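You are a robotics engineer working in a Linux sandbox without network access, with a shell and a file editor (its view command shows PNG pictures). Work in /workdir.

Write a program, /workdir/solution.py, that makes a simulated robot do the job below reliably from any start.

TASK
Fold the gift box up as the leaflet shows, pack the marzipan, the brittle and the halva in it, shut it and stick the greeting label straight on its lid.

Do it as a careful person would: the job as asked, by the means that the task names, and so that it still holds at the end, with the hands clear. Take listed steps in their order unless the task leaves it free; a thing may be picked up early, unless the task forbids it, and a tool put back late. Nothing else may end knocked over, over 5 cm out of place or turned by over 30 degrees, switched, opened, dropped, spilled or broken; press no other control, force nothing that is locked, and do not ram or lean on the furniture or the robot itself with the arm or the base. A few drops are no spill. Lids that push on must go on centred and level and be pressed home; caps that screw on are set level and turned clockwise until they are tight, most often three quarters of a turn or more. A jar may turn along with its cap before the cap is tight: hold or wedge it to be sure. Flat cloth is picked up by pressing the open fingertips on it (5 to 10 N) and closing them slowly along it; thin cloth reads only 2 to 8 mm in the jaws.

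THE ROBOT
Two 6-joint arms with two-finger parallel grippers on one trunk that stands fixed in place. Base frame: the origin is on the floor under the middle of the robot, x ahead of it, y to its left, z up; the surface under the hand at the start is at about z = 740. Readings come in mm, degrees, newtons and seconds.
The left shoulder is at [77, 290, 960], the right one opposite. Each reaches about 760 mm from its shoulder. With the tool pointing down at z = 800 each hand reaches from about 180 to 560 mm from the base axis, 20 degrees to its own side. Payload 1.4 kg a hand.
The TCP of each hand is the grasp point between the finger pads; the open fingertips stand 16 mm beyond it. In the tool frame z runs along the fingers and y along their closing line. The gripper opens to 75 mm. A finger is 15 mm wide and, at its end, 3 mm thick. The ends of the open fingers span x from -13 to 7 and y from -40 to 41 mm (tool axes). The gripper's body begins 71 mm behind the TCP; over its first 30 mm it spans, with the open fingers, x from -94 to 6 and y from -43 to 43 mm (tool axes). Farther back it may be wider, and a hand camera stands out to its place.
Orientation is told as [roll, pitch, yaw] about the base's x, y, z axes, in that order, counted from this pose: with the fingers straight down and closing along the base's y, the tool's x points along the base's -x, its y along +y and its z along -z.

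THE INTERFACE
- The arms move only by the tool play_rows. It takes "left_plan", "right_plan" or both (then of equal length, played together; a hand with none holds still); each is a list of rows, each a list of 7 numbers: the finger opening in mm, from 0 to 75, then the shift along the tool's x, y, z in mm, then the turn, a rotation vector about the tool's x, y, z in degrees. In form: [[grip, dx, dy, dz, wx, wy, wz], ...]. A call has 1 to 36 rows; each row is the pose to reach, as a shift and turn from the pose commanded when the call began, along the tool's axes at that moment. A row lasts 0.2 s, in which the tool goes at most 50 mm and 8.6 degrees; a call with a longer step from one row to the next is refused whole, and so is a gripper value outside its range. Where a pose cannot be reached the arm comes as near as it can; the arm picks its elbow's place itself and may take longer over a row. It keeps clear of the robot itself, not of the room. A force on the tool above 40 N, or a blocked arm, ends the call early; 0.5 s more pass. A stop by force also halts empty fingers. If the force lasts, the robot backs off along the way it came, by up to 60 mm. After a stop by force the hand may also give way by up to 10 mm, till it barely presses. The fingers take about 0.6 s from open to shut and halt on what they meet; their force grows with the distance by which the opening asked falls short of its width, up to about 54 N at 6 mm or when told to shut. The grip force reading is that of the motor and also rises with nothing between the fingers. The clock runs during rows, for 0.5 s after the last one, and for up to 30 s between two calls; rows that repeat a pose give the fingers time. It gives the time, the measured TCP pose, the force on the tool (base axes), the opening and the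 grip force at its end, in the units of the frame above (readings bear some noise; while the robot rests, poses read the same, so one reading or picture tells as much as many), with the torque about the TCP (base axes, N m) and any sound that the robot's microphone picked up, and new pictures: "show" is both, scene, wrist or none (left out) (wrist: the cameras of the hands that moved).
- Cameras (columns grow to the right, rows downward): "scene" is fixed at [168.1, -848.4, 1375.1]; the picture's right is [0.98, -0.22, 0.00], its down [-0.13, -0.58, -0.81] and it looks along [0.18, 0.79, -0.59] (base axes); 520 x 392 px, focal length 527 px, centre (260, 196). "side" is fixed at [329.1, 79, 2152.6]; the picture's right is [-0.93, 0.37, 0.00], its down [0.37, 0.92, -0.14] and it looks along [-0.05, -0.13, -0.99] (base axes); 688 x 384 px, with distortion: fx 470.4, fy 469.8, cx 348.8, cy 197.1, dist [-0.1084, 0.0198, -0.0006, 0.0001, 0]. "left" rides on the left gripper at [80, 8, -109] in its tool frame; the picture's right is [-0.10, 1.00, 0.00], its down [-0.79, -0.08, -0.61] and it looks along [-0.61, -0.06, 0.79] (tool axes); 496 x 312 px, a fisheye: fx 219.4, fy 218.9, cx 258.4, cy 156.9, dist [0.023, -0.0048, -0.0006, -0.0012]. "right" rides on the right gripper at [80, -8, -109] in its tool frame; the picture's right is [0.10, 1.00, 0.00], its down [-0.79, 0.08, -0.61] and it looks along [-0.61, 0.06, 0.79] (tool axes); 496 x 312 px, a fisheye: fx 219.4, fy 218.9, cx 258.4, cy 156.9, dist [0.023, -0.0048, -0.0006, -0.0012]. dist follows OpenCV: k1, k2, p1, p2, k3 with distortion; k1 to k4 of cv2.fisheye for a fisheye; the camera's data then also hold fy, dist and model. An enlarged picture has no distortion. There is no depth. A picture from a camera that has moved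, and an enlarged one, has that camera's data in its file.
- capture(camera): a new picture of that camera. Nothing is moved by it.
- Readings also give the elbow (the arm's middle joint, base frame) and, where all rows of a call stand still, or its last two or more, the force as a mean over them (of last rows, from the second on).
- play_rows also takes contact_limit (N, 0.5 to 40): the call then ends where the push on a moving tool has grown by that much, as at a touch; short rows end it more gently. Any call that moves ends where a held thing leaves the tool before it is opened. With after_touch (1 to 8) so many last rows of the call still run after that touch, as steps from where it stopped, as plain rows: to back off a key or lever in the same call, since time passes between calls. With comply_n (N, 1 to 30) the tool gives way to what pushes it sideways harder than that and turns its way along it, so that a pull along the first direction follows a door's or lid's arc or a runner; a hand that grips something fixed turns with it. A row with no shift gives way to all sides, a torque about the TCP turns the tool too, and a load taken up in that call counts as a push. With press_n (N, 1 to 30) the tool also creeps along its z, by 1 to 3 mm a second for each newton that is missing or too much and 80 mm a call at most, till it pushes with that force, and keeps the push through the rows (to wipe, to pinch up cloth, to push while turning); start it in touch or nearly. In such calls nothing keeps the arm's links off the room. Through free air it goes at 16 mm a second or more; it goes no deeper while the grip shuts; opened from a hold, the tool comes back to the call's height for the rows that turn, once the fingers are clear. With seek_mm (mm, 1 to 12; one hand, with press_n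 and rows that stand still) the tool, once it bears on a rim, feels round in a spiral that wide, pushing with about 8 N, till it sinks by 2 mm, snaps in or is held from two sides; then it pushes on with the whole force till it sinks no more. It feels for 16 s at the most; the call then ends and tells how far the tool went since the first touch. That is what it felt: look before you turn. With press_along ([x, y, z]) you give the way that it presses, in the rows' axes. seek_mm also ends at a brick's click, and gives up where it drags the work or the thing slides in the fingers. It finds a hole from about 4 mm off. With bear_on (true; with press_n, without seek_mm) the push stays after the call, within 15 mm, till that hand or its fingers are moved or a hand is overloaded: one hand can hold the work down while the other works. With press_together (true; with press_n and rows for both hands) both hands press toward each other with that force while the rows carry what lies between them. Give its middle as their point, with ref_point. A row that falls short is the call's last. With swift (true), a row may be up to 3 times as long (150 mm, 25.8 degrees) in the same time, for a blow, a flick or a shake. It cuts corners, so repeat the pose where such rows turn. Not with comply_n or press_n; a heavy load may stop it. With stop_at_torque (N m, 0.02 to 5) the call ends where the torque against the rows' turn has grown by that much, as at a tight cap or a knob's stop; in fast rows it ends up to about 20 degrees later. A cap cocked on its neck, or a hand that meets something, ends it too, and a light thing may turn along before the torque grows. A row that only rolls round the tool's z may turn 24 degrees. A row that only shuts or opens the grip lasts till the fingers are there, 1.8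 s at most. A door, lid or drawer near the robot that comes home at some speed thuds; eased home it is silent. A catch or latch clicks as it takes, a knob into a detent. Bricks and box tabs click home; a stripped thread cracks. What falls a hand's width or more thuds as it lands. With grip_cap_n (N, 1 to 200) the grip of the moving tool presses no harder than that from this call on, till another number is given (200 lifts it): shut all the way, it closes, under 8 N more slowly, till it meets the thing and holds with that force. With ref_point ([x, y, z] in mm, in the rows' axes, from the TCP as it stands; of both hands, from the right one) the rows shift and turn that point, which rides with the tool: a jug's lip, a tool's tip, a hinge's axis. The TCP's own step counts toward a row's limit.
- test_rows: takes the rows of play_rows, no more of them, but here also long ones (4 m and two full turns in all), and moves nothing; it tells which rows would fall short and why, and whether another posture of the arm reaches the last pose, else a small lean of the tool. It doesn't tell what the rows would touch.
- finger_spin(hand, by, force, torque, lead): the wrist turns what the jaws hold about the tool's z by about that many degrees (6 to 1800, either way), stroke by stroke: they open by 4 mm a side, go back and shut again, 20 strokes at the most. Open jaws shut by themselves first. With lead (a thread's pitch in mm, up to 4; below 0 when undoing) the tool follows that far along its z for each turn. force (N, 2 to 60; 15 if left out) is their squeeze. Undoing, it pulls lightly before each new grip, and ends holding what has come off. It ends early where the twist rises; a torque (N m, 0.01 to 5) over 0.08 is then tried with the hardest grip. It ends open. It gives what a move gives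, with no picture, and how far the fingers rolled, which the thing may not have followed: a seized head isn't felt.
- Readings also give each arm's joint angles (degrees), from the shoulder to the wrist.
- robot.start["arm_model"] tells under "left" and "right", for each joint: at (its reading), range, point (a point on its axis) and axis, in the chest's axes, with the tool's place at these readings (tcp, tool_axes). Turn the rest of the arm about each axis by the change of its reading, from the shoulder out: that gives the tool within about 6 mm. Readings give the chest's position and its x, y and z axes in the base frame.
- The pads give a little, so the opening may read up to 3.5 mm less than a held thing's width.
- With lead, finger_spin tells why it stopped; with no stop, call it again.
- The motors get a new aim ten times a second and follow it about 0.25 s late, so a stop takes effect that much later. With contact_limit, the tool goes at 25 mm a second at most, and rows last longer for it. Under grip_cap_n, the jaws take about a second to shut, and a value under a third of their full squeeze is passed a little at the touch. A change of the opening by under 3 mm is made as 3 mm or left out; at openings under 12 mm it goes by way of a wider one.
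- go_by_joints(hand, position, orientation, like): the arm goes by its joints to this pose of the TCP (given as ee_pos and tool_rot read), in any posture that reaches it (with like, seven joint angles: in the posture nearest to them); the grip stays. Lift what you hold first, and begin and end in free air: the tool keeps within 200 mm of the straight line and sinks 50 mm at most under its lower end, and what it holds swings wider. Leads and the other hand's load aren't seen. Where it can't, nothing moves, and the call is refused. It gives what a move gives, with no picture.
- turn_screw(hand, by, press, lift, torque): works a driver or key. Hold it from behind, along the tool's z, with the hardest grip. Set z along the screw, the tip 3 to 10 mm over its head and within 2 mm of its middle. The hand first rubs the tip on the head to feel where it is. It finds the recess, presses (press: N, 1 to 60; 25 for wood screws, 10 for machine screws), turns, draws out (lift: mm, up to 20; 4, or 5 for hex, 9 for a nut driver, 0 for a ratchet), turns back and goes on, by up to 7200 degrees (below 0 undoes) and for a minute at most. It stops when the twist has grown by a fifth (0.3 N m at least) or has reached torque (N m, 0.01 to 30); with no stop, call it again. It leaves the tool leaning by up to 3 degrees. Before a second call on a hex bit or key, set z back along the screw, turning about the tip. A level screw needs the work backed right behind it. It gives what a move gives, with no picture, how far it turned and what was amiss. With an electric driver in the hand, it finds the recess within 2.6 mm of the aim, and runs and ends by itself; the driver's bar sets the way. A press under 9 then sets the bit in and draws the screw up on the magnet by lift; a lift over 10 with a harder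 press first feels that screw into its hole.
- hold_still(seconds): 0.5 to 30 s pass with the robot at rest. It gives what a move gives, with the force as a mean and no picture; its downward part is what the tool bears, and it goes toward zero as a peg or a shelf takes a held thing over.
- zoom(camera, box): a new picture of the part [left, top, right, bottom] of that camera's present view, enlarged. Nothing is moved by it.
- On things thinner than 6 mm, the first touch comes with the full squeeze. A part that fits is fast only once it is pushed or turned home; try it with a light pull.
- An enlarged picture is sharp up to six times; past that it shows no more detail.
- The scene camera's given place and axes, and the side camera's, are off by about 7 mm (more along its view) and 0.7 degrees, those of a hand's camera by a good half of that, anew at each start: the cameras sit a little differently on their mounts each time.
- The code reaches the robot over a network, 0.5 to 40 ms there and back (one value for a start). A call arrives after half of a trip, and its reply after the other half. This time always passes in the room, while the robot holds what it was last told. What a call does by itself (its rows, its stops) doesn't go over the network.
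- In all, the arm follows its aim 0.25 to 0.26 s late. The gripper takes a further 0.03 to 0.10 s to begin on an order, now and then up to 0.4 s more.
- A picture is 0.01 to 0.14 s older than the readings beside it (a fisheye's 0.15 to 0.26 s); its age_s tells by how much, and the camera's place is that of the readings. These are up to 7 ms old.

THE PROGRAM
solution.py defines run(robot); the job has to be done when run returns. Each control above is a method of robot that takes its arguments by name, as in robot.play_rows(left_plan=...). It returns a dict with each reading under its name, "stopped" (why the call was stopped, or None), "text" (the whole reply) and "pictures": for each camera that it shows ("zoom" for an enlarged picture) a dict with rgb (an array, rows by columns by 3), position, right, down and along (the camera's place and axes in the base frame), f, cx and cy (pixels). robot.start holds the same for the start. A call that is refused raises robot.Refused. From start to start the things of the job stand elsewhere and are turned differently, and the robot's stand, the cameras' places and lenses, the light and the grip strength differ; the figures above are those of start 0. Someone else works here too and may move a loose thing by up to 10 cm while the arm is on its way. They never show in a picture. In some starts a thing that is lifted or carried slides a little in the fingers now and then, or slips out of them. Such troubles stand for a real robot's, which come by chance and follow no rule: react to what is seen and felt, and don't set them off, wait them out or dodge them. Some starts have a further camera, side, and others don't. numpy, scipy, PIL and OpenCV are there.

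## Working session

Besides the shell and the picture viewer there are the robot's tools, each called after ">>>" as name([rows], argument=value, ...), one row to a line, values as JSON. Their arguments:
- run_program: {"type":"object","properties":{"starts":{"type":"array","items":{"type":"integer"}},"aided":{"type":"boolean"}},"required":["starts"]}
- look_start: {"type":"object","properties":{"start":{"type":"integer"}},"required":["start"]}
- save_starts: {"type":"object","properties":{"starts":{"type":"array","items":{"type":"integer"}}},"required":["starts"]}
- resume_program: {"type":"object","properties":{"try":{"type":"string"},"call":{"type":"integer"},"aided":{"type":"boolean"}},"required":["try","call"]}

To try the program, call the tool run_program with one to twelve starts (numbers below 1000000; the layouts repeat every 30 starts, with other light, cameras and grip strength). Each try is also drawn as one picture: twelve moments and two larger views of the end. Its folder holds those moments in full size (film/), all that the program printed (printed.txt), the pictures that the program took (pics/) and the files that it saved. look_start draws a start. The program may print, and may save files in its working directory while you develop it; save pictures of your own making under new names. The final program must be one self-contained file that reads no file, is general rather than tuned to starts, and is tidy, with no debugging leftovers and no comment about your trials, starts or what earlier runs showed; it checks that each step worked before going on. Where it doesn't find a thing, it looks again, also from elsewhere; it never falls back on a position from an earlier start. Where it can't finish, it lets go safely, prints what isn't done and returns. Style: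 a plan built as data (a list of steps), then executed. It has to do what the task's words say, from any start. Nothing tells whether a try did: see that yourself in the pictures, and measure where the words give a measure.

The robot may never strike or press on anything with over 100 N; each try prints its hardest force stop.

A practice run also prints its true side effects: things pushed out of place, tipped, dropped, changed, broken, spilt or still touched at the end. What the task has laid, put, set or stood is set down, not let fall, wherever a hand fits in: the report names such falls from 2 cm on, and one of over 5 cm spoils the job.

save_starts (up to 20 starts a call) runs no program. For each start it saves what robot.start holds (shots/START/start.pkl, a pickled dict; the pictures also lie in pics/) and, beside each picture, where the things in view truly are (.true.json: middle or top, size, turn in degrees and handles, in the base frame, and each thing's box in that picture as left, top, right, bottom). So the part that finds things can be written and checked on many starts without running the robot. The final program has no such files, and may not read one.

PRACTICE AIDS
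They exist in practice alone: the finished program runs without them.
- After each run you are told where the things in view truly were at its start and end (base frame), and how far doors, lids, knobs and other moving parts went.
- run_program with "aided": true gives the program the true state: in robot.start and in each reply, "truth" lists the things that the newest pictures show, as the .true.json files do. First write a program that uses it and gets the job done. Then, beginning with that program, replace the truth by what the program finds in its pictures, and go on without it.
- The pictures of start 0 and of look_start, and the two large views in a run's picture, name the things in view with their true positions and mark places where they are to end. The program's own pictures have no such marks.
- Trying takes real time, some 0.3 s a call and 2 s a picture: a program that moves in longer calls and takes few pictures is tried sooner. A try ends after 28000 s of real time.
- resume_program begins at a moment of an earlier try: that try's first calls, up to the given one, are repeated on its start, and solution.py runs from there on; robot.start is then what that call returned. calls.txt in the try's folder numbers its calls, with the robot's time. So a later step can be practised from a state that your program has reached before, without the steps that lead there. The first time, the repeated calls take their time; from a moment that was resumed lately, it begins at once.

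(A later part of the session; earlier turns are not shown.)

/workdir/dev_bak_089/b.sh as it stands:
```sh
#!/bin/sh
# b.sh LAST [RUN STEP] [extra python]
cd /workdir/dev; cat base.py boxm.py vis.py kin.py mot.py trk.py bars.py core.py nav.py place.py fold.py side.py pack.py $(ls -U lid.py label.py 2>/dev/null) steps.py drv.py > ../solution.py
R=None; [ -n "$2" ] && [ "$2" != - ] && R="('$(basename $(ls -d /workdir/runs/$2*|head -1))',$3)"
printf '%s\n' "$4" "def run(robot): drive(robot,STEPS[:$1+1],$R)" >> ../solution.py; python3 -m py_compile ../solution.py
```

```bash
cd /workdir; ls dev; wc -l dev/*.py; cat dev/b.sh; ls runs | tail -20
```

```text
b.sh
bars.py
base.py
boxm.py
cal.py
cal2.py
cal3.py
calfit.py
core.py
dbg.py
drv.py
dry.py
e1.py
e10.py
e11.py
e12.py
e13.py
e14.py
e15.py
e16.py
e2.py
e3.py
e4.py
e5.py
e6.py
e7.py
e8.py
e9.py
ed.py
fingerfit.py
fold.py
foot.py
geo.py
gfit.py
gfit2.py
gfit3.py
guard_d.pkl
keys.py
kin.py
label.py
lay.py
lg.sh
lib.py
lid.py
mk.sh
mot.py
nav.py
off.py
old_vis.py
ops.py
ortho.py
pack.py
place.py
plan.py
probe.py
sh2.py
show.py
side.py
steps.py
tchk.py
trk.py
vis.py
vv.py
    56 dev/bars.py
    36 dev/base.py
    62 dev/boxm.py
    22 dev/cal.py
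    10 dev/cal2.py
    32 dev/cal3.py
    33 dev/calfit.py
   121 dev/core.py
    66 dev/dbg.py
   106 dev/drv.py
    17 dev/dry.py
    24 dev/e1.py
    27 dev/e10.py
    13 dev/e11.py
    23 dev/e12.py
    18 dev/e13.py
    22 dev/e14.py
    15 dev/e15.py
     9 dev/e16.py
    29 dev/e2.py
    19 dev/e3.py
    24 dev/e4.py
    20 dev/e5.py
    25 dev/e6.py
     6 dev/e7.py
    21 dev/e8.py
    14 dev/e9.py
     4 dev/ed.py
    43 dev/fingerfit.py
   117 dev/fold.py
    11 dev/foot.py
    53 dev/geo.py
    16 dev/gfit.py
    11 dev/gfit2.py
    27 dev/gfit3.py
    25 dev/keys.py
    31 dev/kin.py
    57 dev/label.py
    11 dev/lay.py
    36 dev/lib.py
    46 dev/lid.py
   124 dev/mot.py
    61 dev/nav.py
    14 dev/off.py
    58 dev/old_vis.py
    33 dev/ops.py
     9 dev/ortho.py
    73 dev/pack.py
    39 dev/place.py
    17 dev/plan.py
    10 dev/probe.py
    17 dev/sh2.py
    17 dev/show.py
    69 dev/side.py
    62 dev/steps.py
    20 dev/tchk.py
   163 dev/trk.py
    30 dev/vis.py
     4 dev/vv.py
  2178 total
#!/bin/sh
# b.sh LASTSTEP [RUN STEP] [extra python]
cd /workdir/dev; cat base.py boxm.py vis.py kin.py mot.py trk.py bars.py core.py nav.py place.py fold.py side.py pack.py lid.py label.py steps.py drv.py > ../solution.py
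R=None; [ -n "$2" ] && [ "$2" != - ] && R="('$(basename $(ls -d /workdir/runs/$2*|head -1))',$3)"
printf '%s\n' "LAST='$1'" "$4" "def run(robot): drive(robot,$R)" >> ../solution.py; python3 -m py_compile ../solution.py
092_start26
093_start26
094_start26
095_start0
096_start0
097_start0
098_start0
099_start0
100_start0
101_start7
102_start1
102_start2
102_start3
102_start4
102_start5
102_start6
103_start3
104_start1
105_start3
dry
```

```bash
cd /workdir; cat dev/base.py dev/boxm.py dev/mot.py
```

```text
import numpy as np, cv2, re, time, pickle, json
from scipy.spatial.transform import Rotation as Rot
R0=np.diag([-1.,1.,-1.])
def rpy2R(r): return Rot.from_euler('xyz',r,degrees=True).as_matrix()@R0
def R2rpy(R): return Rot.from_matrix(R@R0.T).as_euler('xyz',degrees=True)
def rv(v): return Rot.from_rotvec(np.asarray(v,float),degrees=True).as_matrix()
def logR(R): return Rot.from_matrix(R).as_rotvec(degrees=True)
def T_(R,p):
    T=np.eye(4); T[:3,:3]=R; T[:3,3]=p; return T
def inv(T): return T_(T[:3,:3].T,-T[:3,:3].T@T[:3,3])
def Rx(a): return rv([a,0,0])
def Ry(a): return rv([0,a,0])
def Rz(a): return rv([0,0,a])
def interp(A,B,s):
    return T_(A[:3,:3]@rv(s*logR(A[:3,:3].T@B[:3,:3])),A[:3,3]*(1-s)+B[:3,3]*s)
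def pose(r,h): return T_(rpy2R(r[h+'_tool_rot']),r[h+'_ee_pos'])
def camT(p): return T_(np.stack([p['right'],p['down'],p['along']],1),p['position'])
def project(p,P,T=None):
    if T is None: T=camT(p)
    Q=(np.asarray(P,float)-T[:3,3])@T[:3,:3]
    f=p['f']; fy=p.get('fy',f)
    if p.get('model')=='fisheye':
        r=np.hypot(Q[...,0],Q[...,1])+1e-9; th=np.arctan2(r,Q[...,2]); k=p['dist']
        d=th*(1+k[0]*th**2+k[1]*th**4+k[2]*th**6+k[3]*th**8)/r
        x,y=Q[...,0]*d,Q[...,1]*d
    else:
        x,y=Q[...,0]/Q[...,2],Q[...,1]/Q[...,2]
        if 'dist' in p:
            k=p['dist']; r2=x*x+y*y; d=1+k[0]*r2+k[1]*r2**2+k[4]*r2**3
            x,y=x*d+2*k[2]*x*y+k[3]*(r2+2*x*x),y*d+k[2]*(r2+2*y*y)+2*k[3]*x*y
    return np.stack([f*x+p['cx'],fy*y+p['cy']],-1)
def loadpic(fn):
    p=json.load(open(fn.replace('.png','.json')))
    p={k:(np.array(v) if isinstance(v,list) else v) for k,v in p.items()}
    p['rgb']=cv2.imread(fn)[:,:,::-1].copy(); return p
np.set_printoptions(precision=1,suppress=True,linewidth=200)
# ---- the blank, flat, in the box frame: x to the lid, y to the left, z up from the card's middle plane
HALF_T=1.4
XW,XL,XT=61.6,124.6,244.3
YW,YTOP,YIN,YEDGE,YEAR,YWING=98.35,161.3,168.0,228.3,95.0,87.1
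def mir(pts,sx=1,sy=1):
    p=np.array(pts,float)*[sx,sy]
    return p if sx*sy>0 else p[::-1]
def sym(pts):
    p=np.array(pts,float); return np.vstack([p,(p*[1,-1])[::-1]])
EAR=[(64.5,95),(121.7,95),(119.4,127),(105.8,151.8),(68.5,151.8),(64.5,148)]
WING=[(126.5,87.1),(237.2,87.1),(218.3,140.6),(178.3,140.6),(161.3,131.4),(146.3,119.7),(138.3,111.8),(132,103),(128,95)]
PANELS={}
def add(name,parent,piv,axis,poly):
    poly=np.array(poly,float)
    if np.sum(poly[:,0]*np.roll(poly[:,1],-1)-poly[:,1]*np.roll(poly[:,0],-1))<0: poly=poly[::-1]
    PANELS[name]=dict(parent=parent,piv=np.r_[piv,0.],axis=np.r_[axis,0.],poly=poly)
add('base',None,(0,0),(1,0),sym([(-XW,YW),(XW,YW)]))
add('front','base',(-XW,0),(0,1),sym([(-XW,YEAR),(-124,YEAR),(-124,10),(-117,7),(-114,2)]))
add('back','base',(XW,0),(0,-1),sym([(XW,YEAR),(XL,YEAR)]))
add('lid','back',(XL,0),(0,-1),sym([(XL,YWING),(XT,YWING)]))
add('tuck','lid',(XT,0),(0,-1),sym([(XT,82.5),(283,82.3),(291.5,78.6),(297.2,71.4),(300.6,62)]))
for s,n in ((1,'L'),(-1,'R')):
    add('outer'+n,'base',(0,s*YW),(s,0),mir([(-62.5,YW),(62.5,YW),(62.5,YTOP),(-62.5,YTOP)],1,s))
    add('top'+n,'outer'+n,(0,s*YTOP),(s,0),mir([(-58,YTOP),(58,YTOP),(58,YIN),(-58,YIN)],1,s))
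    add('inner'+n,'top'+n,(0,s*YIN),(s,0),mir([(-58,YIN),(58,YIN),(55.3,228.3),(-55.3,228.3)],1,s))
    add('earF'+n,'front',(0,s*YEAR),(s,0),mir(EAR,-1,s))
    add('earB'+n,'back',(0,s*YEAR),(s,0),mir(EAR,1,s))
    add('wing'+n,'lid',(0,s*YWING),(s,0),mir(WING,1,s))
def frames(ang):
    F={}
    for n,p in PANELS.items():
        if p['parent'] is None: F[n]=np.eye(4); continue
        R=rv(p['axis']*ang.get(n,0.))
        F[n]=F[p['parent']]@T_(R,p['piv']-R@p['piv'])
    return F
def tf(T,P): return np.asarray(P,float)@T[:3,:3].T+T[:3,3]
def flat_outline(step=4.):
    pts,nrm=[],[]
    polys=[p['poly'].astype(np.float32) for p in PANELS.values()]
    for poly in polys:
        for a,b in zip(poly,np.roll(poly,-1,0)):
            L=np.linalg.norm(b-a)
            if L<6: continue
            d=(b-a)/L; n=np.array([d[1],-d[0]])
            for s in np.linspace(2.5,L-2.5,max(1,int(L/step))):
                q=a+d*s
                if abs(q[1])>227 and 19<abs(q[0])<45: continue
                if all(cv2.pointPolygonTest(o,tuple(float(v) for v in q+n*k),False)<0 for o in polys for k in (1,7)):
                    pts.append(q); nrm.append(n)
    z=np.zeros((len(pts),1))
    return np.hstack([pts,z]),np.hstack([nrm,z])
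def sample(img,u):
    u=(u-.5).astype(np.float32)
    return cv2.remap(img,u[...,0],u[...,1],cv2.INTER_LINEAR,borderMode=cv2.BORDER_CONSTANT,borderValue=np.nan)
def delta(x): return T_(rv(x[3:6]),x[:3])
def draw_box(img,p,B,ang,C=None,scale=1,col=(255,0,255)):
    F=frames(ang)
    for n,q in PANELS.items():
        poly=q['poly']; pts=np.vstack([np.linspace(a,b,6) for a,b in zip(poly,np.roll(poly,-1,0))])
        u=project(p,tf(B@F[n],np.c_[pts,np.full(len(pts),HALF_T)]),C)*scale-.5
        cv2.polylines(img,[(u*16).astype(np.int32)],True,col,1,cv2.LINE_AA,4)
    return img
H=('left','right')
DEAD=np.array([.34,1.2,.93,.74,.72,.62])
LASH=np.array([.18,.08,.05,.08,.08,.16])
STIFF=np.radians([75,70,70,10,10,10.])
FLEX=np.array([0,.02,.01,.6,.38,.3])
GIVE=.45
TIP=np.array([1.,0,16])
def grav(K,q):
    T,p,a=K.chain(q)
    tau=np.zeros(6)
    for c,m,l in (((p[1]+p[2])/2,1.5,2),((p[2]+p[3])/2,1.,3),(p[4],.8,5),(tf(T,[-40,0,-110]),1.,6)):
        tau[:l]+=np.sum(a[:l]*np.cross((c-p[:l])/1000,[0,0,-9.8*m]),1)
    return tau
# The hand as balls (tool frame: middle and radius), for keeping it clear of the robot's crossbeam and shoulders.
BALLS=np.array([(x,side*y,z,r) for x,y,z,r in ((88,6,-122,30),(-6,45,-52,37),(-78,34,-59,46),(2,39,3,25),(-47,0,-189,54)) for side in (1,-1)])
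def body_room(T):
    x,y,z=tf(T,BALLS[:,:3]).T; y=np.abs(y)
    def beyond(*d): return np.linalg.norm(np.maximum(d,0),axis=0)+np.minimum(np.max(d,0),0)
    return (np.minimum(beyond(x-149,np.abs(z-827)-24,y-418),beyond(np.hypot(x-36,y-290)-57,z-990))-BALLS[:,3]).min()
def shun_body(T,room=6):
    """The pose tilted about the fingertips, by 20 degrees at most, till it is clear of the robot."""
    for _ in range(20):
        if body_room(T)>room: break
        slope=np.array([body_room(at(tf(T,TIP),rv(e)@T[:3,:3]))-body_room(T) for e in np.eye(3)])
        T=at(tf(T,TIP),rv(slope/(np.linalg.norm(slope)+1e-6))@T[:3,:3])
    return T
class Arm:
    def __init__(s,h,r,model):
        s.h=h; s.K=Kin(model); s.off=np.zeros(6); s.mount=np.zeros(6); s.dead=DEAD.copy()
        s.q=joints(r,h); s.read(r); s.qc=s.q.copy(); s.cmd=s.K.fk(s.q); s.grip=min(75,r[h+'_finger_gap']); s.load=np.zeros(6); s.goal=s.pose(); s.F=np.zeros(3); s.lost=False
    def read(s,r):
        s.q=s.K.ik(pose(r,s.h),joints(r,s.h))[0]; s.gap=r[s.h+'_finger_gap']
    def lag(s): return np.clip((s.qc-s.load-s.q)/(.7*s.dead),-1,1)
    def bend(s,q,lag): return s.off+FLEX*grav(s.K,q)-LASH*lag
    def pose(s): return s.K.fk(s.q+s.bend(s.q,s.lag()))
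    def camera(s,p): return s.pose()@inv(s.K.fk(s.q))@camT(p)@delta(s.mount)
    def rows(s,way):
        warned=0; out=[]; q=s.q.copy(); lag=s.lag()
        for T,g,F in way:
            qt,err=s.K.ik(T,q+s.off,spare=3.5)
            if err>3 and not warned: warned=1; print('unreachable',s.h,T[:3,3],R2rpy(T[:3,:3]),qt,err)
            if err>12: raise Trouble('the %s hand cannot reach its work'%s.h)
            qn=qt-s.bend(qt,0)
            lag=np.clip(lag+(qn+LASH*lag-q)/.15,-1,1)
            q=qn+LASH*lag
            _,p,a=s.K.chain(q)
            load=np.sum(a*np.cross((tf(T,TIP)-p)/1000,F),1)/STIFF
            qc=np.clip(q+lag*s.dead+load,s.K.rng[:,0]+.3,s.K.rng[:,1]-.3)
            out.append((shun_body(s.K.fk(qc)),g,qc,load))
        return out
def apart(A,B):
    """The distance and the angle between two poses."""
    return np.array([np.linalg.norm(A[:3,3]-B[:3,3]),np.linalg.norm(logR(A[:3,:3].T@B[:3,:3]))])
def as_row(start,T,grip):
    D=inv(start)@T
    return [float(x) for x in (np.clip(grip,0,75),*D[:3,3],*logR(D[:3,:3]))]
SHORTFALL=' hand out of reach, approached as far as the arm can'
class Bot:
    """Moves the arms along ways of (pose, opening, force), and keeps track of what they were last told."""
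    def __init__(s,robot):
        s.robot=robot; s.r=robot.start; s.heard=[]; s.carrying={}
        s.arm={h:Arm(h,s.r,s.r['arm_model'][h]) for h in H}
    def take(s,r):
        s.r=r; s.heard+=re.findall(r'\w+',str(r.get('heard','')))
        for a in s.arm.values(): a.read(r)
        return r
    def resync(s,h):
        """After a stop the commanded pose is known only roughly. This sets it anew; the hand must be in free air."""
        a=s.arm[h]; pose={'position':a.cmd[:3,3].tolist(),'orientation':R2rpy(a.cmd[:3,:3]).tolist()}
        s.take(s.robot.go_by_joints(hand=h,like=s.r[h+'_joint angles'],**pose)); a.lost=False
    def play(s,ways,patience=5,**kw):
        n=max(len(v) for v in ways.values()); ways={h:v+[v[-1]]*(n-len(v)) for h,v in ways.items()}
        rows={h:s.arm[h].rows(v) for h,v in ways.items()}; fine={h:[(s.arm[h].cmd,)] for h in ways}; source=[0]
        for i in range(n):
            m=int(np.ceil(max(1e-3,*(max(apart(fine[h][-1][0],rows[h][i][0])/[49,8.4]) for h in ways)))); source+=[i]*m
            for h in ways: fine[h]+=[(interp(fine[h][-1][0],rows[h][i][0],(k+1)/m),)+rows[h][i][1:] for k in range(m)]
        for k in range(1,len(source),36):
            r=s.take(s.robot.play_rows(**{h+'_plan':[as_row(s.arm[h].cmd,T,g) for T,g,_,_ in v[k:k+36]] for h,v in fine.items()},**kw))
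            hitch=r['stopped'] or ' '.join(r.get(h+SHORTFALL,'') for h in ways).strip()
            ended=re.search(r'row (\d+)',hitch); row=min(len(source)-1,k+(int(ended[1])-1 if ended else 35))
            for h,v in fine.items():
                a=s.arm[h]; a.cmd,a.grip,a.qc,a.load=v[row]; a.goal=ways[h][source[row]][0]
                short=re.search(r'short by (\S+) mm and (\S+) deg',r.get(h+SHORTFALL,''))
                if short:
                    part=np.array(short.groups(),float)@[1,3]/(apart(a.cmd,v[row-1][0])@[1,3]+.1)
                    a.cmd=interp(a.cmd,v[row-1][0],min(1,part)); a.lost=True
            if not hitch: continue
            print('   HITCH',hitch[:110],*[ints(s.arm[h].goal[:3,3]) for h in ways])
            if r['stopped']:
                kept={h:[(a.goal,a.grip,a.F)] for h,a in s.arm.items()}
                s.halted()
                if patience and 'left the tool' in hitch and not s.carrying:
                    return s.play({**kept,**{h:v[source[row]:] for h,v in ways.items()}},patience-1,**kw)
            elif patience:
                rest=[i for i in range(source[row],n) if any(apart(v[i][0],v[source[row]][0])@[1,3]>4 or v[i][1]!=s.arm[h].grip for h,v in ways.items())]
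                return s.play({h:v[rest[0]:] for h,v in ways.items()},patience-1,**kw) if rest else r
            for a in s.arm.values(): a.goal=a.pose(); a.F=np.zeros(3); a.lost=True
            raise Trouble(hitch)
        return s.r
    def move(s,mm=20,deg=5,hold=0,kw={},**tg):
        """each target: pose or (pose, grip[, force])"""
        legs={}
        for h,Ts in tg.items():
            if not isinstance(Ts,list): Ts=[Ts]
            a=s.arm[h]; A=a.goal; g0=a.grip; F0=a.F; v=[]
            for T in Ts:
                T=T if isinstance(T,tuple) else (T,)
                B=T[0]; g1=T[1] if len(T)>1 and T[1] is not None else g0; F1=np.array(T[2],float) if len(T)>2 else np.zeros(3)
                n=int(max(1,np.ceil(np.linalg.norm(A[:3,3]-B[:3,3])/mm),np.ceil(np.linalg.norm(logR(A[:3,:3].T@B[:3,:3]))/deg),np.ceil(np.linalg.norm(F1-F0)/3)))
                v+=[(interp(A,B,t),g0+(g1-g0)*t,F0+(F1-F0)*t) for t in np.arange(1,n+1)/n]
                A,g0,F0=B,g1,F1
            legs[h]=v+[v[-1]]*hold; a.F=F0
        return s.play(legs,**kw)
    def press(s,h,force):
        """Lets a hand that bears on something creep down till it presses with this force."""
        a=s.arm[h]; before=s.r[h+'_wrist_force'][2]; a.lost=True
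        r=s.take(s.robot.play_rows(**{h+'_plan':[as_row(a.cmd,a.cmd,a.grip)]*12},press_n=force,press_along=(-a.cmd[2,:3]).tolist()))
        a.cmd=T_(np.eye(3),[0,0,(before-r[h+'_wrist_force'][2])/GIVE])@a.cmd
        if r['stopped']: s.halted()
    def halted(s):
        for a in s.arm.values(): a.qc=a.q.copy(); a.cmd=a.K.fk(a.q); a.load=np.zeros(6)
    def err(s,h):
        a=s.arm[h]; return tf(a.pose(),TIP)-tf(a.goal,TIP)
def at(p,R,pt=TIP): return T_(R,np.asarray(p,float)-R@np.asarray(pt,float))
```

```bash
cd /workdir; cat dev/core.py dev/nav.py dev/place.py
```

```text
S=dict(left=1,right=-1); LR=dict(left='L',right='R'); OTHER=dict(left='right',right='left')
OPEN=75; TABLE=740.; CARD_Z=741.5
CREASE=.0138
class Trouble(Exception):
    """A step did not go as planned."""
def sincos(a): return np.sin(np.radians(a)),np.cos(np.radians(a))
def axes(z,x):
    z=np.array(z,float)/np.linalg.norm(z); x=np.array(x,float); x=x-z*(x@z); x/=np.linalg.norm(x)
    return np.stack([x,np.cross(z,x),z],1)
def hand(h,lean,pitch=0,yaw=0):
    """Tool axes: leaning outward, pitched (below 0 the fingers point ahead), and turned so that the camera goes outward."""
    return Rx(-S[h]*lean)@Ry(pitch)@Rz(-S[h]*yaw)@R0
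def up(T,z): return planar(0,0,0,z)@T
def back_off(T,d): return T@planar(0,0,0,-d)
def yaw_of(T): return np.degrees(np.arctan2(T[1,0],T[0,0]))
def finger_points(gap):
    z=np.linspace(15,-50,27); edge=np.interp(-z,[-15,-6,15,30,40,43],[-4,-14,-35,-55,-75,-94]); thick=np.interp(-z,[-15,0,12,30,50],[3,5.3,7.6,15,24])
    P=np.vstack([np.c_[edge,0*z+3,z],np.c_[0*z+6,thick,z]])+[0,gap/2,0]
    return np.vstack([P,P*[1,-1,1]])
def touch(F,panel,R,spot,side=-1,gap=0):
    """The tool's pose with its tip at a spot of a panel and the fingers just touching the outer (-1) or inner (1) face."""
    T=at([*spot,0],F[:3,:3].T@R); P=tf(T,finger_points(gap))
    T[2,3]+=side*(HALF_T-(P[outside(panel,P)<.5,2]*side).min())
    return F@T
class Core:
    def __init__(s,robot):
        s.robot=robot; s.bot=Bot(robot); s.arm=s.bot.arm; s.B=planar(350,-30,0,CARD_Z); s.ang={n:0. for n in NAMES}
        s.frame={}; s.packed={}; s.calibrated=False; s.label=None; s.locked=set(); s.labelled=False; s.holding=set(); s.error=(8,3.5)
    def move(s,**k): return s.bot.move(**k)
    def view(s,camera):
        p=s.robot.capture(camera=camera)['pictures'][camera]; hands=[(a.pose(),a.gap,h==camera) for h,a in s.arm.items()]
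        if camera not in H: return View(p,camT(p),hands,None,(8,.8))
        a=s.arm[camera]; return View(p,a.camera(p),hands,tf(a.pose(),TIP),s.error)
    def look(s,*hs,scan={},moved=None,must=True):
        """Finds the box afresh with these hands' cameras; scan: hinges that have been worked, with the range they may be in."""
        views=[s.view(h) for h in hs]; moved=moved or ((3,3,1) if s.holding else (10,10,3))
        spread={n:2. for n in NAMES if s.ang[n]>5}; spread.update({n:12. for n in scan})
        def fit(B,reaches):
            f=Fit(views,B,s.ang).refine(spread,moved,reaches)
            for n,(low,high) in scan.items(): f.scan(n,low,high)
            return f.refine({**spread,**{n:5. for n in scan}},(3,3,1),(6,4,2.5)) if scan else f
        f=fit(s.B,(14,8,5,3,2.5))
        if f.share<.8 and must:
            f=max([f]+[fit(B,(20,12,8,5,3,2.5)) for B in search(views,s.B,s.ang,24 if s.holding else 120,10 if s.holding else 35,3)],key=Fit.score)
        s.seen(hs,f)
        if not f.sound():
            if must: raise Trouble('the box is not to be made out')
            return f
        s.frame={h:E@inv(s.B)@f.B for h,E in s.frame.items()}|{h:E@f.B for h,E in zip(hs,f.shifts)}; s.B,s.ang=f.B,f.ang
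        return f
    def seen(s,hs,f): pass
    def home_pose(s,h): return s.B@at([-25,S[h]*160,185],hand(h,15,0,75))
    def home(s,*hs):
        s.move(mm=35,deg=7,hold=2,**{h:(s.home_pose(h),None if h in s.bot.carrying else OPEN) for h in hs})
        for h in hs:
            if s.arm[h].lost: s.bot.resync(h)
    def park(s,h): s.move(mm=35,deg=7,**{h:s.B@at([-25,S[h]*235,190],hand(h,15,0,60))})
    def survey(s,**scan):
        free=[h for h in H if h not in s.holding]; s.home(*free)
        return s.look(*free,scan=scan)
    def aim(s,grip=0,**poses):
        """Goes to these poses (box frame, the last near the work) and measures there how the box lies for each hand."""
        s.move(mm=35,deg=7,hold=2,**{h:[(s.frame[h]@T,grip) for T in Ts] for h,Ts in poses.items()})
        s.look(*poses,must=False)
    def hold(s,h,spot,R,force=11,gap=0):
        """Pins the card to the table with the fingertips."""
        T=at(spot,R)
        if h in s.holding: s.holding.remove(h); s.move(mm=25,**{h:[s.arm[h].goal]})
        else: s.move(mm=35,deg=7,**{h:(s.frame[h]@up(T,110),gap)})
        s.aim(gap,**{h:[up(T,30)]}); T=s.frame[h]@T
        s.move(mm=8,hold=1,**{h:[(up(T,10),gap),(T,gap),(T,gap,[0,0,-force])]}); s.holding.add(h)
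    def let_go(s,h):
        if h in s.holding:
            T=s.arm[h].goal; s.holding.remove(h); gap=s.arm[h].grip or 30*(s.arm[h].gap>1)
            s.move(mm=25,kw=dict(grip_cap_n=200),**{h:[T,(T,gap),(T,gap),back_off(T,15),up(back_off(T,70),50)]})
    def stroke(s,h,panel,keys,spot,side=-1,push=1.,gap=0):
        """Waypoints (box frame) that swing a panel through keys of (angle, lean, pitch, yaw), with the force its crease takes."""
        keys=np.c_[keys,np.broadcast_to(spot,(len(keys),2))]; p=PANELS[panel]; way=[]; width=np.ptp(p['poly']@p['axis'][:2])
        for t in np.linspace(0,len(keys)-1,int(np.abs(np.diff(keys[:,0])).sum()/9)+2):
            a,*turn,x,y=[np.interp(t,range(len(keys)),k) for k in keys.T]; F=frames({**s.ang,panel:a})[panel]
            radius=np.linalg.norm(np.cross([x,y,0]-p['piv'],p['axis'])); bend=max(0,min(a-s.ang[panel],max(.45*a,15))) if side<0 else -15
            way.append((touch(F,panel,hand(h,*turn),(x,y),side,gap),gap,F[:3,2]*push*CREASE*width*bend/radius))
        return way
    def follow(s,ways,**k):
        return s.move(**{'mm':10,**k},**{h:[(s.frame[h]@w[0],w[1],s.frame[h][:3,:3]@(w[2] if len(w)>2 else np.zeros(3))) for w in way] for h,way in ways.items()})
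    def expect(s,ok,otherwise):
        if not ok: raise Trouble(otherwise)
    def gripping(s,what,*hs): s.expect(min(s.arm[h].gap for h in hs)>.8,what+' is not in the jaws')
    def wait(s,seconds): s.bot.take(s.robot.hold_still(seconds=seconds))
    # ---- finding the blank and calibrating the arms on it
    def find_blank(s):
        views=[s.view(c) for c in s.robot.start['pictures']]
        fits=[Fit(views,B,s.ang).refine({},(15,15,5),(24,16,10,6,4,2.5)) for B in search(views,planar(350,-30,0,CARD_Z),s.ang,220,45,2)]
        f=max(fits,key=Fit.score)
        if not f.sound(): raise Trouble('the blank is not to be made out')
        s.B=f.B; s.frame={h:s.B for h in H}; s.least_x=s.B[0,3]-65-.9*abs(yaw_of(s.B))
    def calibrate(s):
        """Looks at the flat blank from several postures and fits each arm's joint offsets and camera mount."""
        x,y=np.clip(s.B[0,3]+50,340,420),s.B[1,3]*.7; shots={h:[] for h in H}
        s.move(mm=35,deg=7,**{h:T_(a.pose()[:3,:3],np.r_[a.pose()[:2,3],max(a.pose()[2,3],950)]) for h,a in s.arm.items()})
        for dx,dy,z,*turn in ((-20,150,930,10,0,0),(20,120,870,0,-25,-20),(-30,170,860,48,5,0),(30,180,875,30,-25,25),(-40,150,885,20,-5,85),(10,165,845,20,0,10)):
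            s.move(mm=35,deg=7,hold=3,**{h:(T_(hand(h,*turn),[x+dx,y+S[h]*dy,z]),OPEN) for h in H})
            for h,a in s.arm.items():
                v=s.view(h); f=Fit([v],s.B,s.ang).refine({},(.01,.01,.01),(26,18,12,8,5,3,2.5))
                if f.sound(): shots[h].append((a.q.copy(),a.bend(a.q,a.lag())-a.off,inv(a.K.fk(a.q))@camT(v.p),inv(f.shifts[0]@s.B)@v.C,np.abs(a.qc-a.q),v.p))
        if min(map(len,shots.values()))<4: raise Trouble('too few views of the blank')
        mounts={h:fit_mount([t[5] for t in shots[h]],shots[h][0][2],OPEN) for h in H}
        def misses(x):
            out=[]
            for h,own in zip(H,x[3:].reshape(2,12)):
                out.append(np.linalg.cholesky(mounts[h][1]).T@(own[6:]-mounts[h][0]))
                for q,bend,X,C,_,_ in shots[h]:
                    model=s.arm[h].K.fk(q+bend+own[:6]); true=s.B@planar(*x[:3])@C@inv(X@delta(own[6:]))
                    out.append(np.r_[tf(true,TIP)-tf(model,TIP),logR(true[:3,:3]@model[:3,:3].T)*4])
            return np.ravel(out)*2
        own=np.r_[1/np.array([1,1.2,1.2,2,1.5,2]),np.zeros(6)]
        x,r,_=robust_fit(misses,np.r_[np.zeros(9),mounts['left'][0],np.zeros(6),mounts['right'][0]],2,3,np.r_[1/6,1/6,1,own,own])
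        if np.percentile(np.abs(r),90)>14: raise Trouble('the views of the blank disagree')
        for h,own in zip(H,x[3:].reshape(2,12)):
            a=s.arm[h]; a.off,a.mount=own[:6],own[6:]; a.goal=a.pose(); a.dead=(DEAD+np.median([t[4] for t in shots[h]],0))/2
        s.B=s.B@planar(*x[:3]); s.frame={h:s.B for h in H}; s.error=(4,1.2); s.calibrated=True
def hand_cloud(gap):
    pairs=[(part[:,None]+part[None]).reshape(-1,3)/2 for part in hand_parts(gap)]
    wrist=[(-44+60*c,60*si,z) for si,c in zip(*sincos(np.arange(0,360,45))) for z in (-165,-220)]
    return np.unique(np.vstack(pairs+[wrist,np.linspace((0,0,-125),(70,0,-122),4)]).round(),axis=0)
def slab(T,length,width): return tf(T,[(x,y,0) for x in np.linspace(-length/2,length/2,int(length/18)+2) for y in np.linspace(-width/2,width/2,int(width/18)+2)])
class Travel(Core):
    def obstacles(s):
        """Points on top of everything that stands on the table."""
        F=stack(s.B,s.ang); P=[carry(F,RIM[::5],RIM_PANEL[::5]),carry(F,INNER,INNER_PANEL)]
        P+=[slab(up(T,SIZE[n][2]),*SIZE[n][:2]) for n,T in s.sweets.items()]
        return np.vstack(P+[slab(s.label@planar(40,0,0),120,118),slab(s.label,85,60)])
    def room(s,poses,gap,load=()):
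        """The least clearance of the hand, and of what it carries, in these poses."""
        tops=s.obstacles(); cloud=np.vstack([hand_cloud(gap),*load]); least=[]
        for T in poses:
            P=tf(T,cloud); P=P[P[:,2]<tops[:,2].max()+40]; near=tops[np.linalg.norm(tops[:,:2]-T[:2,3],axis=1)<300]
            d=P[:,None]-near; d[...,2]=np.maximum(d[...,2],0)
            least.append(min(np.sqrt((d*d).sum(2).min(initial=1600)),(P[:,2]-TABLE+15).min(initial=40)))
        return np.array(least)
    def posture(s,h,T):
        a=s.arm[h]; bearing=np.degrees(np.arctan2(S[h]*T[1,3]-300,T[0,3]-60))
        return min((a.K.ik(T,[15-bearing,45,75,50,90,roll],50,3.5) for roll in (-50,50)),key=lambda t:t[1])
    def in_reach(s,h,T):
        return h+' hand would fall short' not in s.robot.test_rows(**{h+'_plan':[as_row(s.arm[h].cmd,T,0)]})
    def travel(s,h,goal,grip=None,load=(),mm=35):
        """Goes to a pose by the lowest way that is clear of the things on the table, turning the joints evenly."""
        a=s.arm[h]; grip=a.grip if grip is None else grip; ways=[]
        def raised(T,z): return up(T,max(0,z-tf(T,TIP)[2]))
        for z in (0,830,880,930,1010):
            for beside in ([],[s.B@at([-50,S[h]*240,95],hand(h,0,-20))]):
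                stops=[a.goal]+[raised(T,z) for T in [a.goal]+beside+[goal]]+[goal]; qs=[s.posture(h,T)[0] for T in stops]
                way=[a.K.fk(q) for p,n in zip(qs,qs[1:]) for q in np.linspace(p,n,int(np.abs(n-p).max()/5)+2)[1:] if np.abs(n-p).max()>.1]
                room=s.room([a.goal]+way+[goal],max(grip,a.gap),load); ends=np.minimum(np.linalg.norm([T[:3,3]-a.goal[:3,3] for T in [a.goal]+way+[goal]],axis=1)/4+room[0],
                     np.linalg.norm([T[:3,3]-goal[:3,3] for T in [a.goal]+way+[goal]],axis=1)/4+room[-1])
                ways.append(((room-np.minimum(22,.7*ends)).min(),way))
                if ways[-1][0]>=0: break
            if ways[-1][0]>=0: break
        margin,way=max(ways,key=lambda w:w[0])
        if margin<0: print('   tight way',h,round(margin))
        s.move(mm=mm,deg=8,hold=2,**{h:[(T,grip) for T in way[:-1]+[goal]]})
LOOKOUTS=dict(left=[(400,310,910),(400,430,900),(400,200,900),(530,330,890),(290,330,900)],right=[(430,-400,960),(430,-300,960),(430,-480,960),(500,-400,930),(350,-400,960)])
class Finding(Travel):
    def hunt(s,*names):
        """Looks over the table from one place after another till it has seen these things. Returns their poses."""
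        found={n:(None,0) for n in names}; sought={h:[n for n in names if (n=='label')==(h=='right')] for h in H}
        for k in range(5):
            hs=[h for h in H if any(found[n][1]<.65 for n in sought[h])]; goals={h:at(LOOKOUTS[h][k],hand(h,0,-15,70)) for h in hs}
            if s.label is None and hs:
                s.move(mm=35,deg=7,hold=2,**{h:[(up(s.arm[h].goal,max(0,930-s.arm[h].goal[2,3])),OPEN),(goals[h],OPEN)] for h in hs})
            for h in hs:
                if s.label is not None: s.travel(h,goals[h],OPEN)
                v=s.view(h)
                for n in sought[h]:
                    found[n]=max(found[n],find_label(v) if n=='label' else find_block(v,n,BOARD_Z-2,(150,800),(-150,560)),key=lambda f:f[1])
            if hs: print('   found',*[f'{n}={score:.2f}' for n,(_,score) in found.items()])
        for n,(_,score) in found.items(): s.expect(score>.4,'the %s is not to be found'%n)
        return {n:T for n,(T,_) in found.items()}
    def find_things(s):
        s.sweets=s.hunt(*SIZE); s.label=s.sweets.pop('label')
        places=np.array([T[:2,3] for T in s.sweets.values()]); row=np.linalg.svd(places-places.mean(0))[2][0]
        s.board=planar(*places.mean(0),np.degrees(np.arctan2(row[1],row[0])),BOARD_Z); s.check_things()
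def rectangle(T,length,width): return tf(T,[(x,y,0) for x in np.linspace(-length/2,length/2,13) for y in np.linspace(-width/2,width/2,13) if length/2 in(x,-x) or width/2 in(y,-y)])
# The room that the work takes beside the box, clear of each neighbour: from x, to x, out to y (box frame).
FLAT=[(-124,124,153),(-63,63,232),(124,240,142),(240,302,84)]
ROOM=dict(
    flat=dict(feeder=FLAT+[(-20,170,235)],board=FLAT),
    lid=dict(feeder=[(-130,130,150)],board=[(-63,63,100)],sweets=[(-63,63,150)]),
    walls=dict(feeder=[(-63,63,232),(-130,170,235)],board=[(-63,63,232)]),
    right=dict(feeder=[(-16,88,278)],board=[(-63,63,232)]),
    left=dict(feeder=[(-150,150,170)],board=[(-63,63,232),(-16,10,246)],sweets=[(-40,45,262)]))
class Placing(Finding):
    def clearance(s,places,room):
        near=dict(feeder=np.vstack([rectangle(s.label,85,60),rectangle(s.label@planar(40,0,0),120,118)]),board=rectangle(s.board,250,130),
                  sweets=np.vstack([rectangle(T,*SIZE[n][:2]) for n,T in s.sweets.items()]))
        least=np.full(len(places),99.); si,co=sincos(places[:,2:])
        for name,spans in room.items():
            dx,dy=near[name][:,0]-places[:,:1],near[name][:,1]-places[:,1:2]; x,y=co*dx+si*dy,np.abs(co*dy-si*dx)
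            for x0,x1,out in spans:
                a,b=np.maximum(x0-x,x-x1),y-out; least=np.minimum(least,np.where((a>0)&(b>0),np.hypot(a,b),np.maximum(a,b)).min(1))
        return least
    def best_place(s,work,low,high):
        """Where to put the box, with x between low and high, so that the work has room; None if it has that already."""
        now=np.array([*s.B[:2,3],yaw_of(s.B)]); low=max(low,s.least_x); high=max(low,high)
        places=np.array([now]+[(x,y,a) for x in np.arange(low,high+1,10) for y in range(-140,101,10) for a in range(-20,21,5)])
        x,y,a=places.T; aside=np.abs(a-5)*2.5+np.abs(y+20)*.6 if work=='lid' else np.abs(a)*.6+np.abs(y)*.1
        cost=3*np.maximum(0,28-s.clearance(places,ROOM[work]))+aside+(x-low)*.2+np.abs(x-np.clip(x,low-8,high+8))*5
        cost[0]-=14; best=np.argmin(cost)
        return planar(*places[best],CARD_Z) if best else None
    def slide_box(s,work,low,high):
        """Takes the box by its front wall and slides it to where the next work has room."""
        place=s.best_place(work,low,high)
        if place is None: return
        print('   to',ints([*place[:2,3],yaw_of(place)]))
        h='right' if place[1,3]+s.B[1,3]<0 else 'left'
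        for g in H: s.let_go(g)
        s.survey(); s.park(OTHER[h]); wall=88
        def grip(depth): return frames({'front':wall})['front']@at([-XL+depth,S[h]*42,0],Ry(-90)@hand(h,15,0,90))
        s.aim(30,**{h:[grip(-70),grip(-20)]}); s.follow({h:[(grip(24),30),(grip(24),0)]},hold=2,kw=dict(grip_cap_n=25)); s.gripping('the front wall',h)
        s.frame={g:E@inv(s.B)@place for g,E in s.frame.items()}; s.B=place
        s.follow({h:[(grip(24),0)]},mm=12,deg=3,hold=2); s.follow({h:[(grip(24),30)]*3+[(grip(-60),30)]},mm=20,kw=dict(grip_cap_n=200)); s.survey()
```

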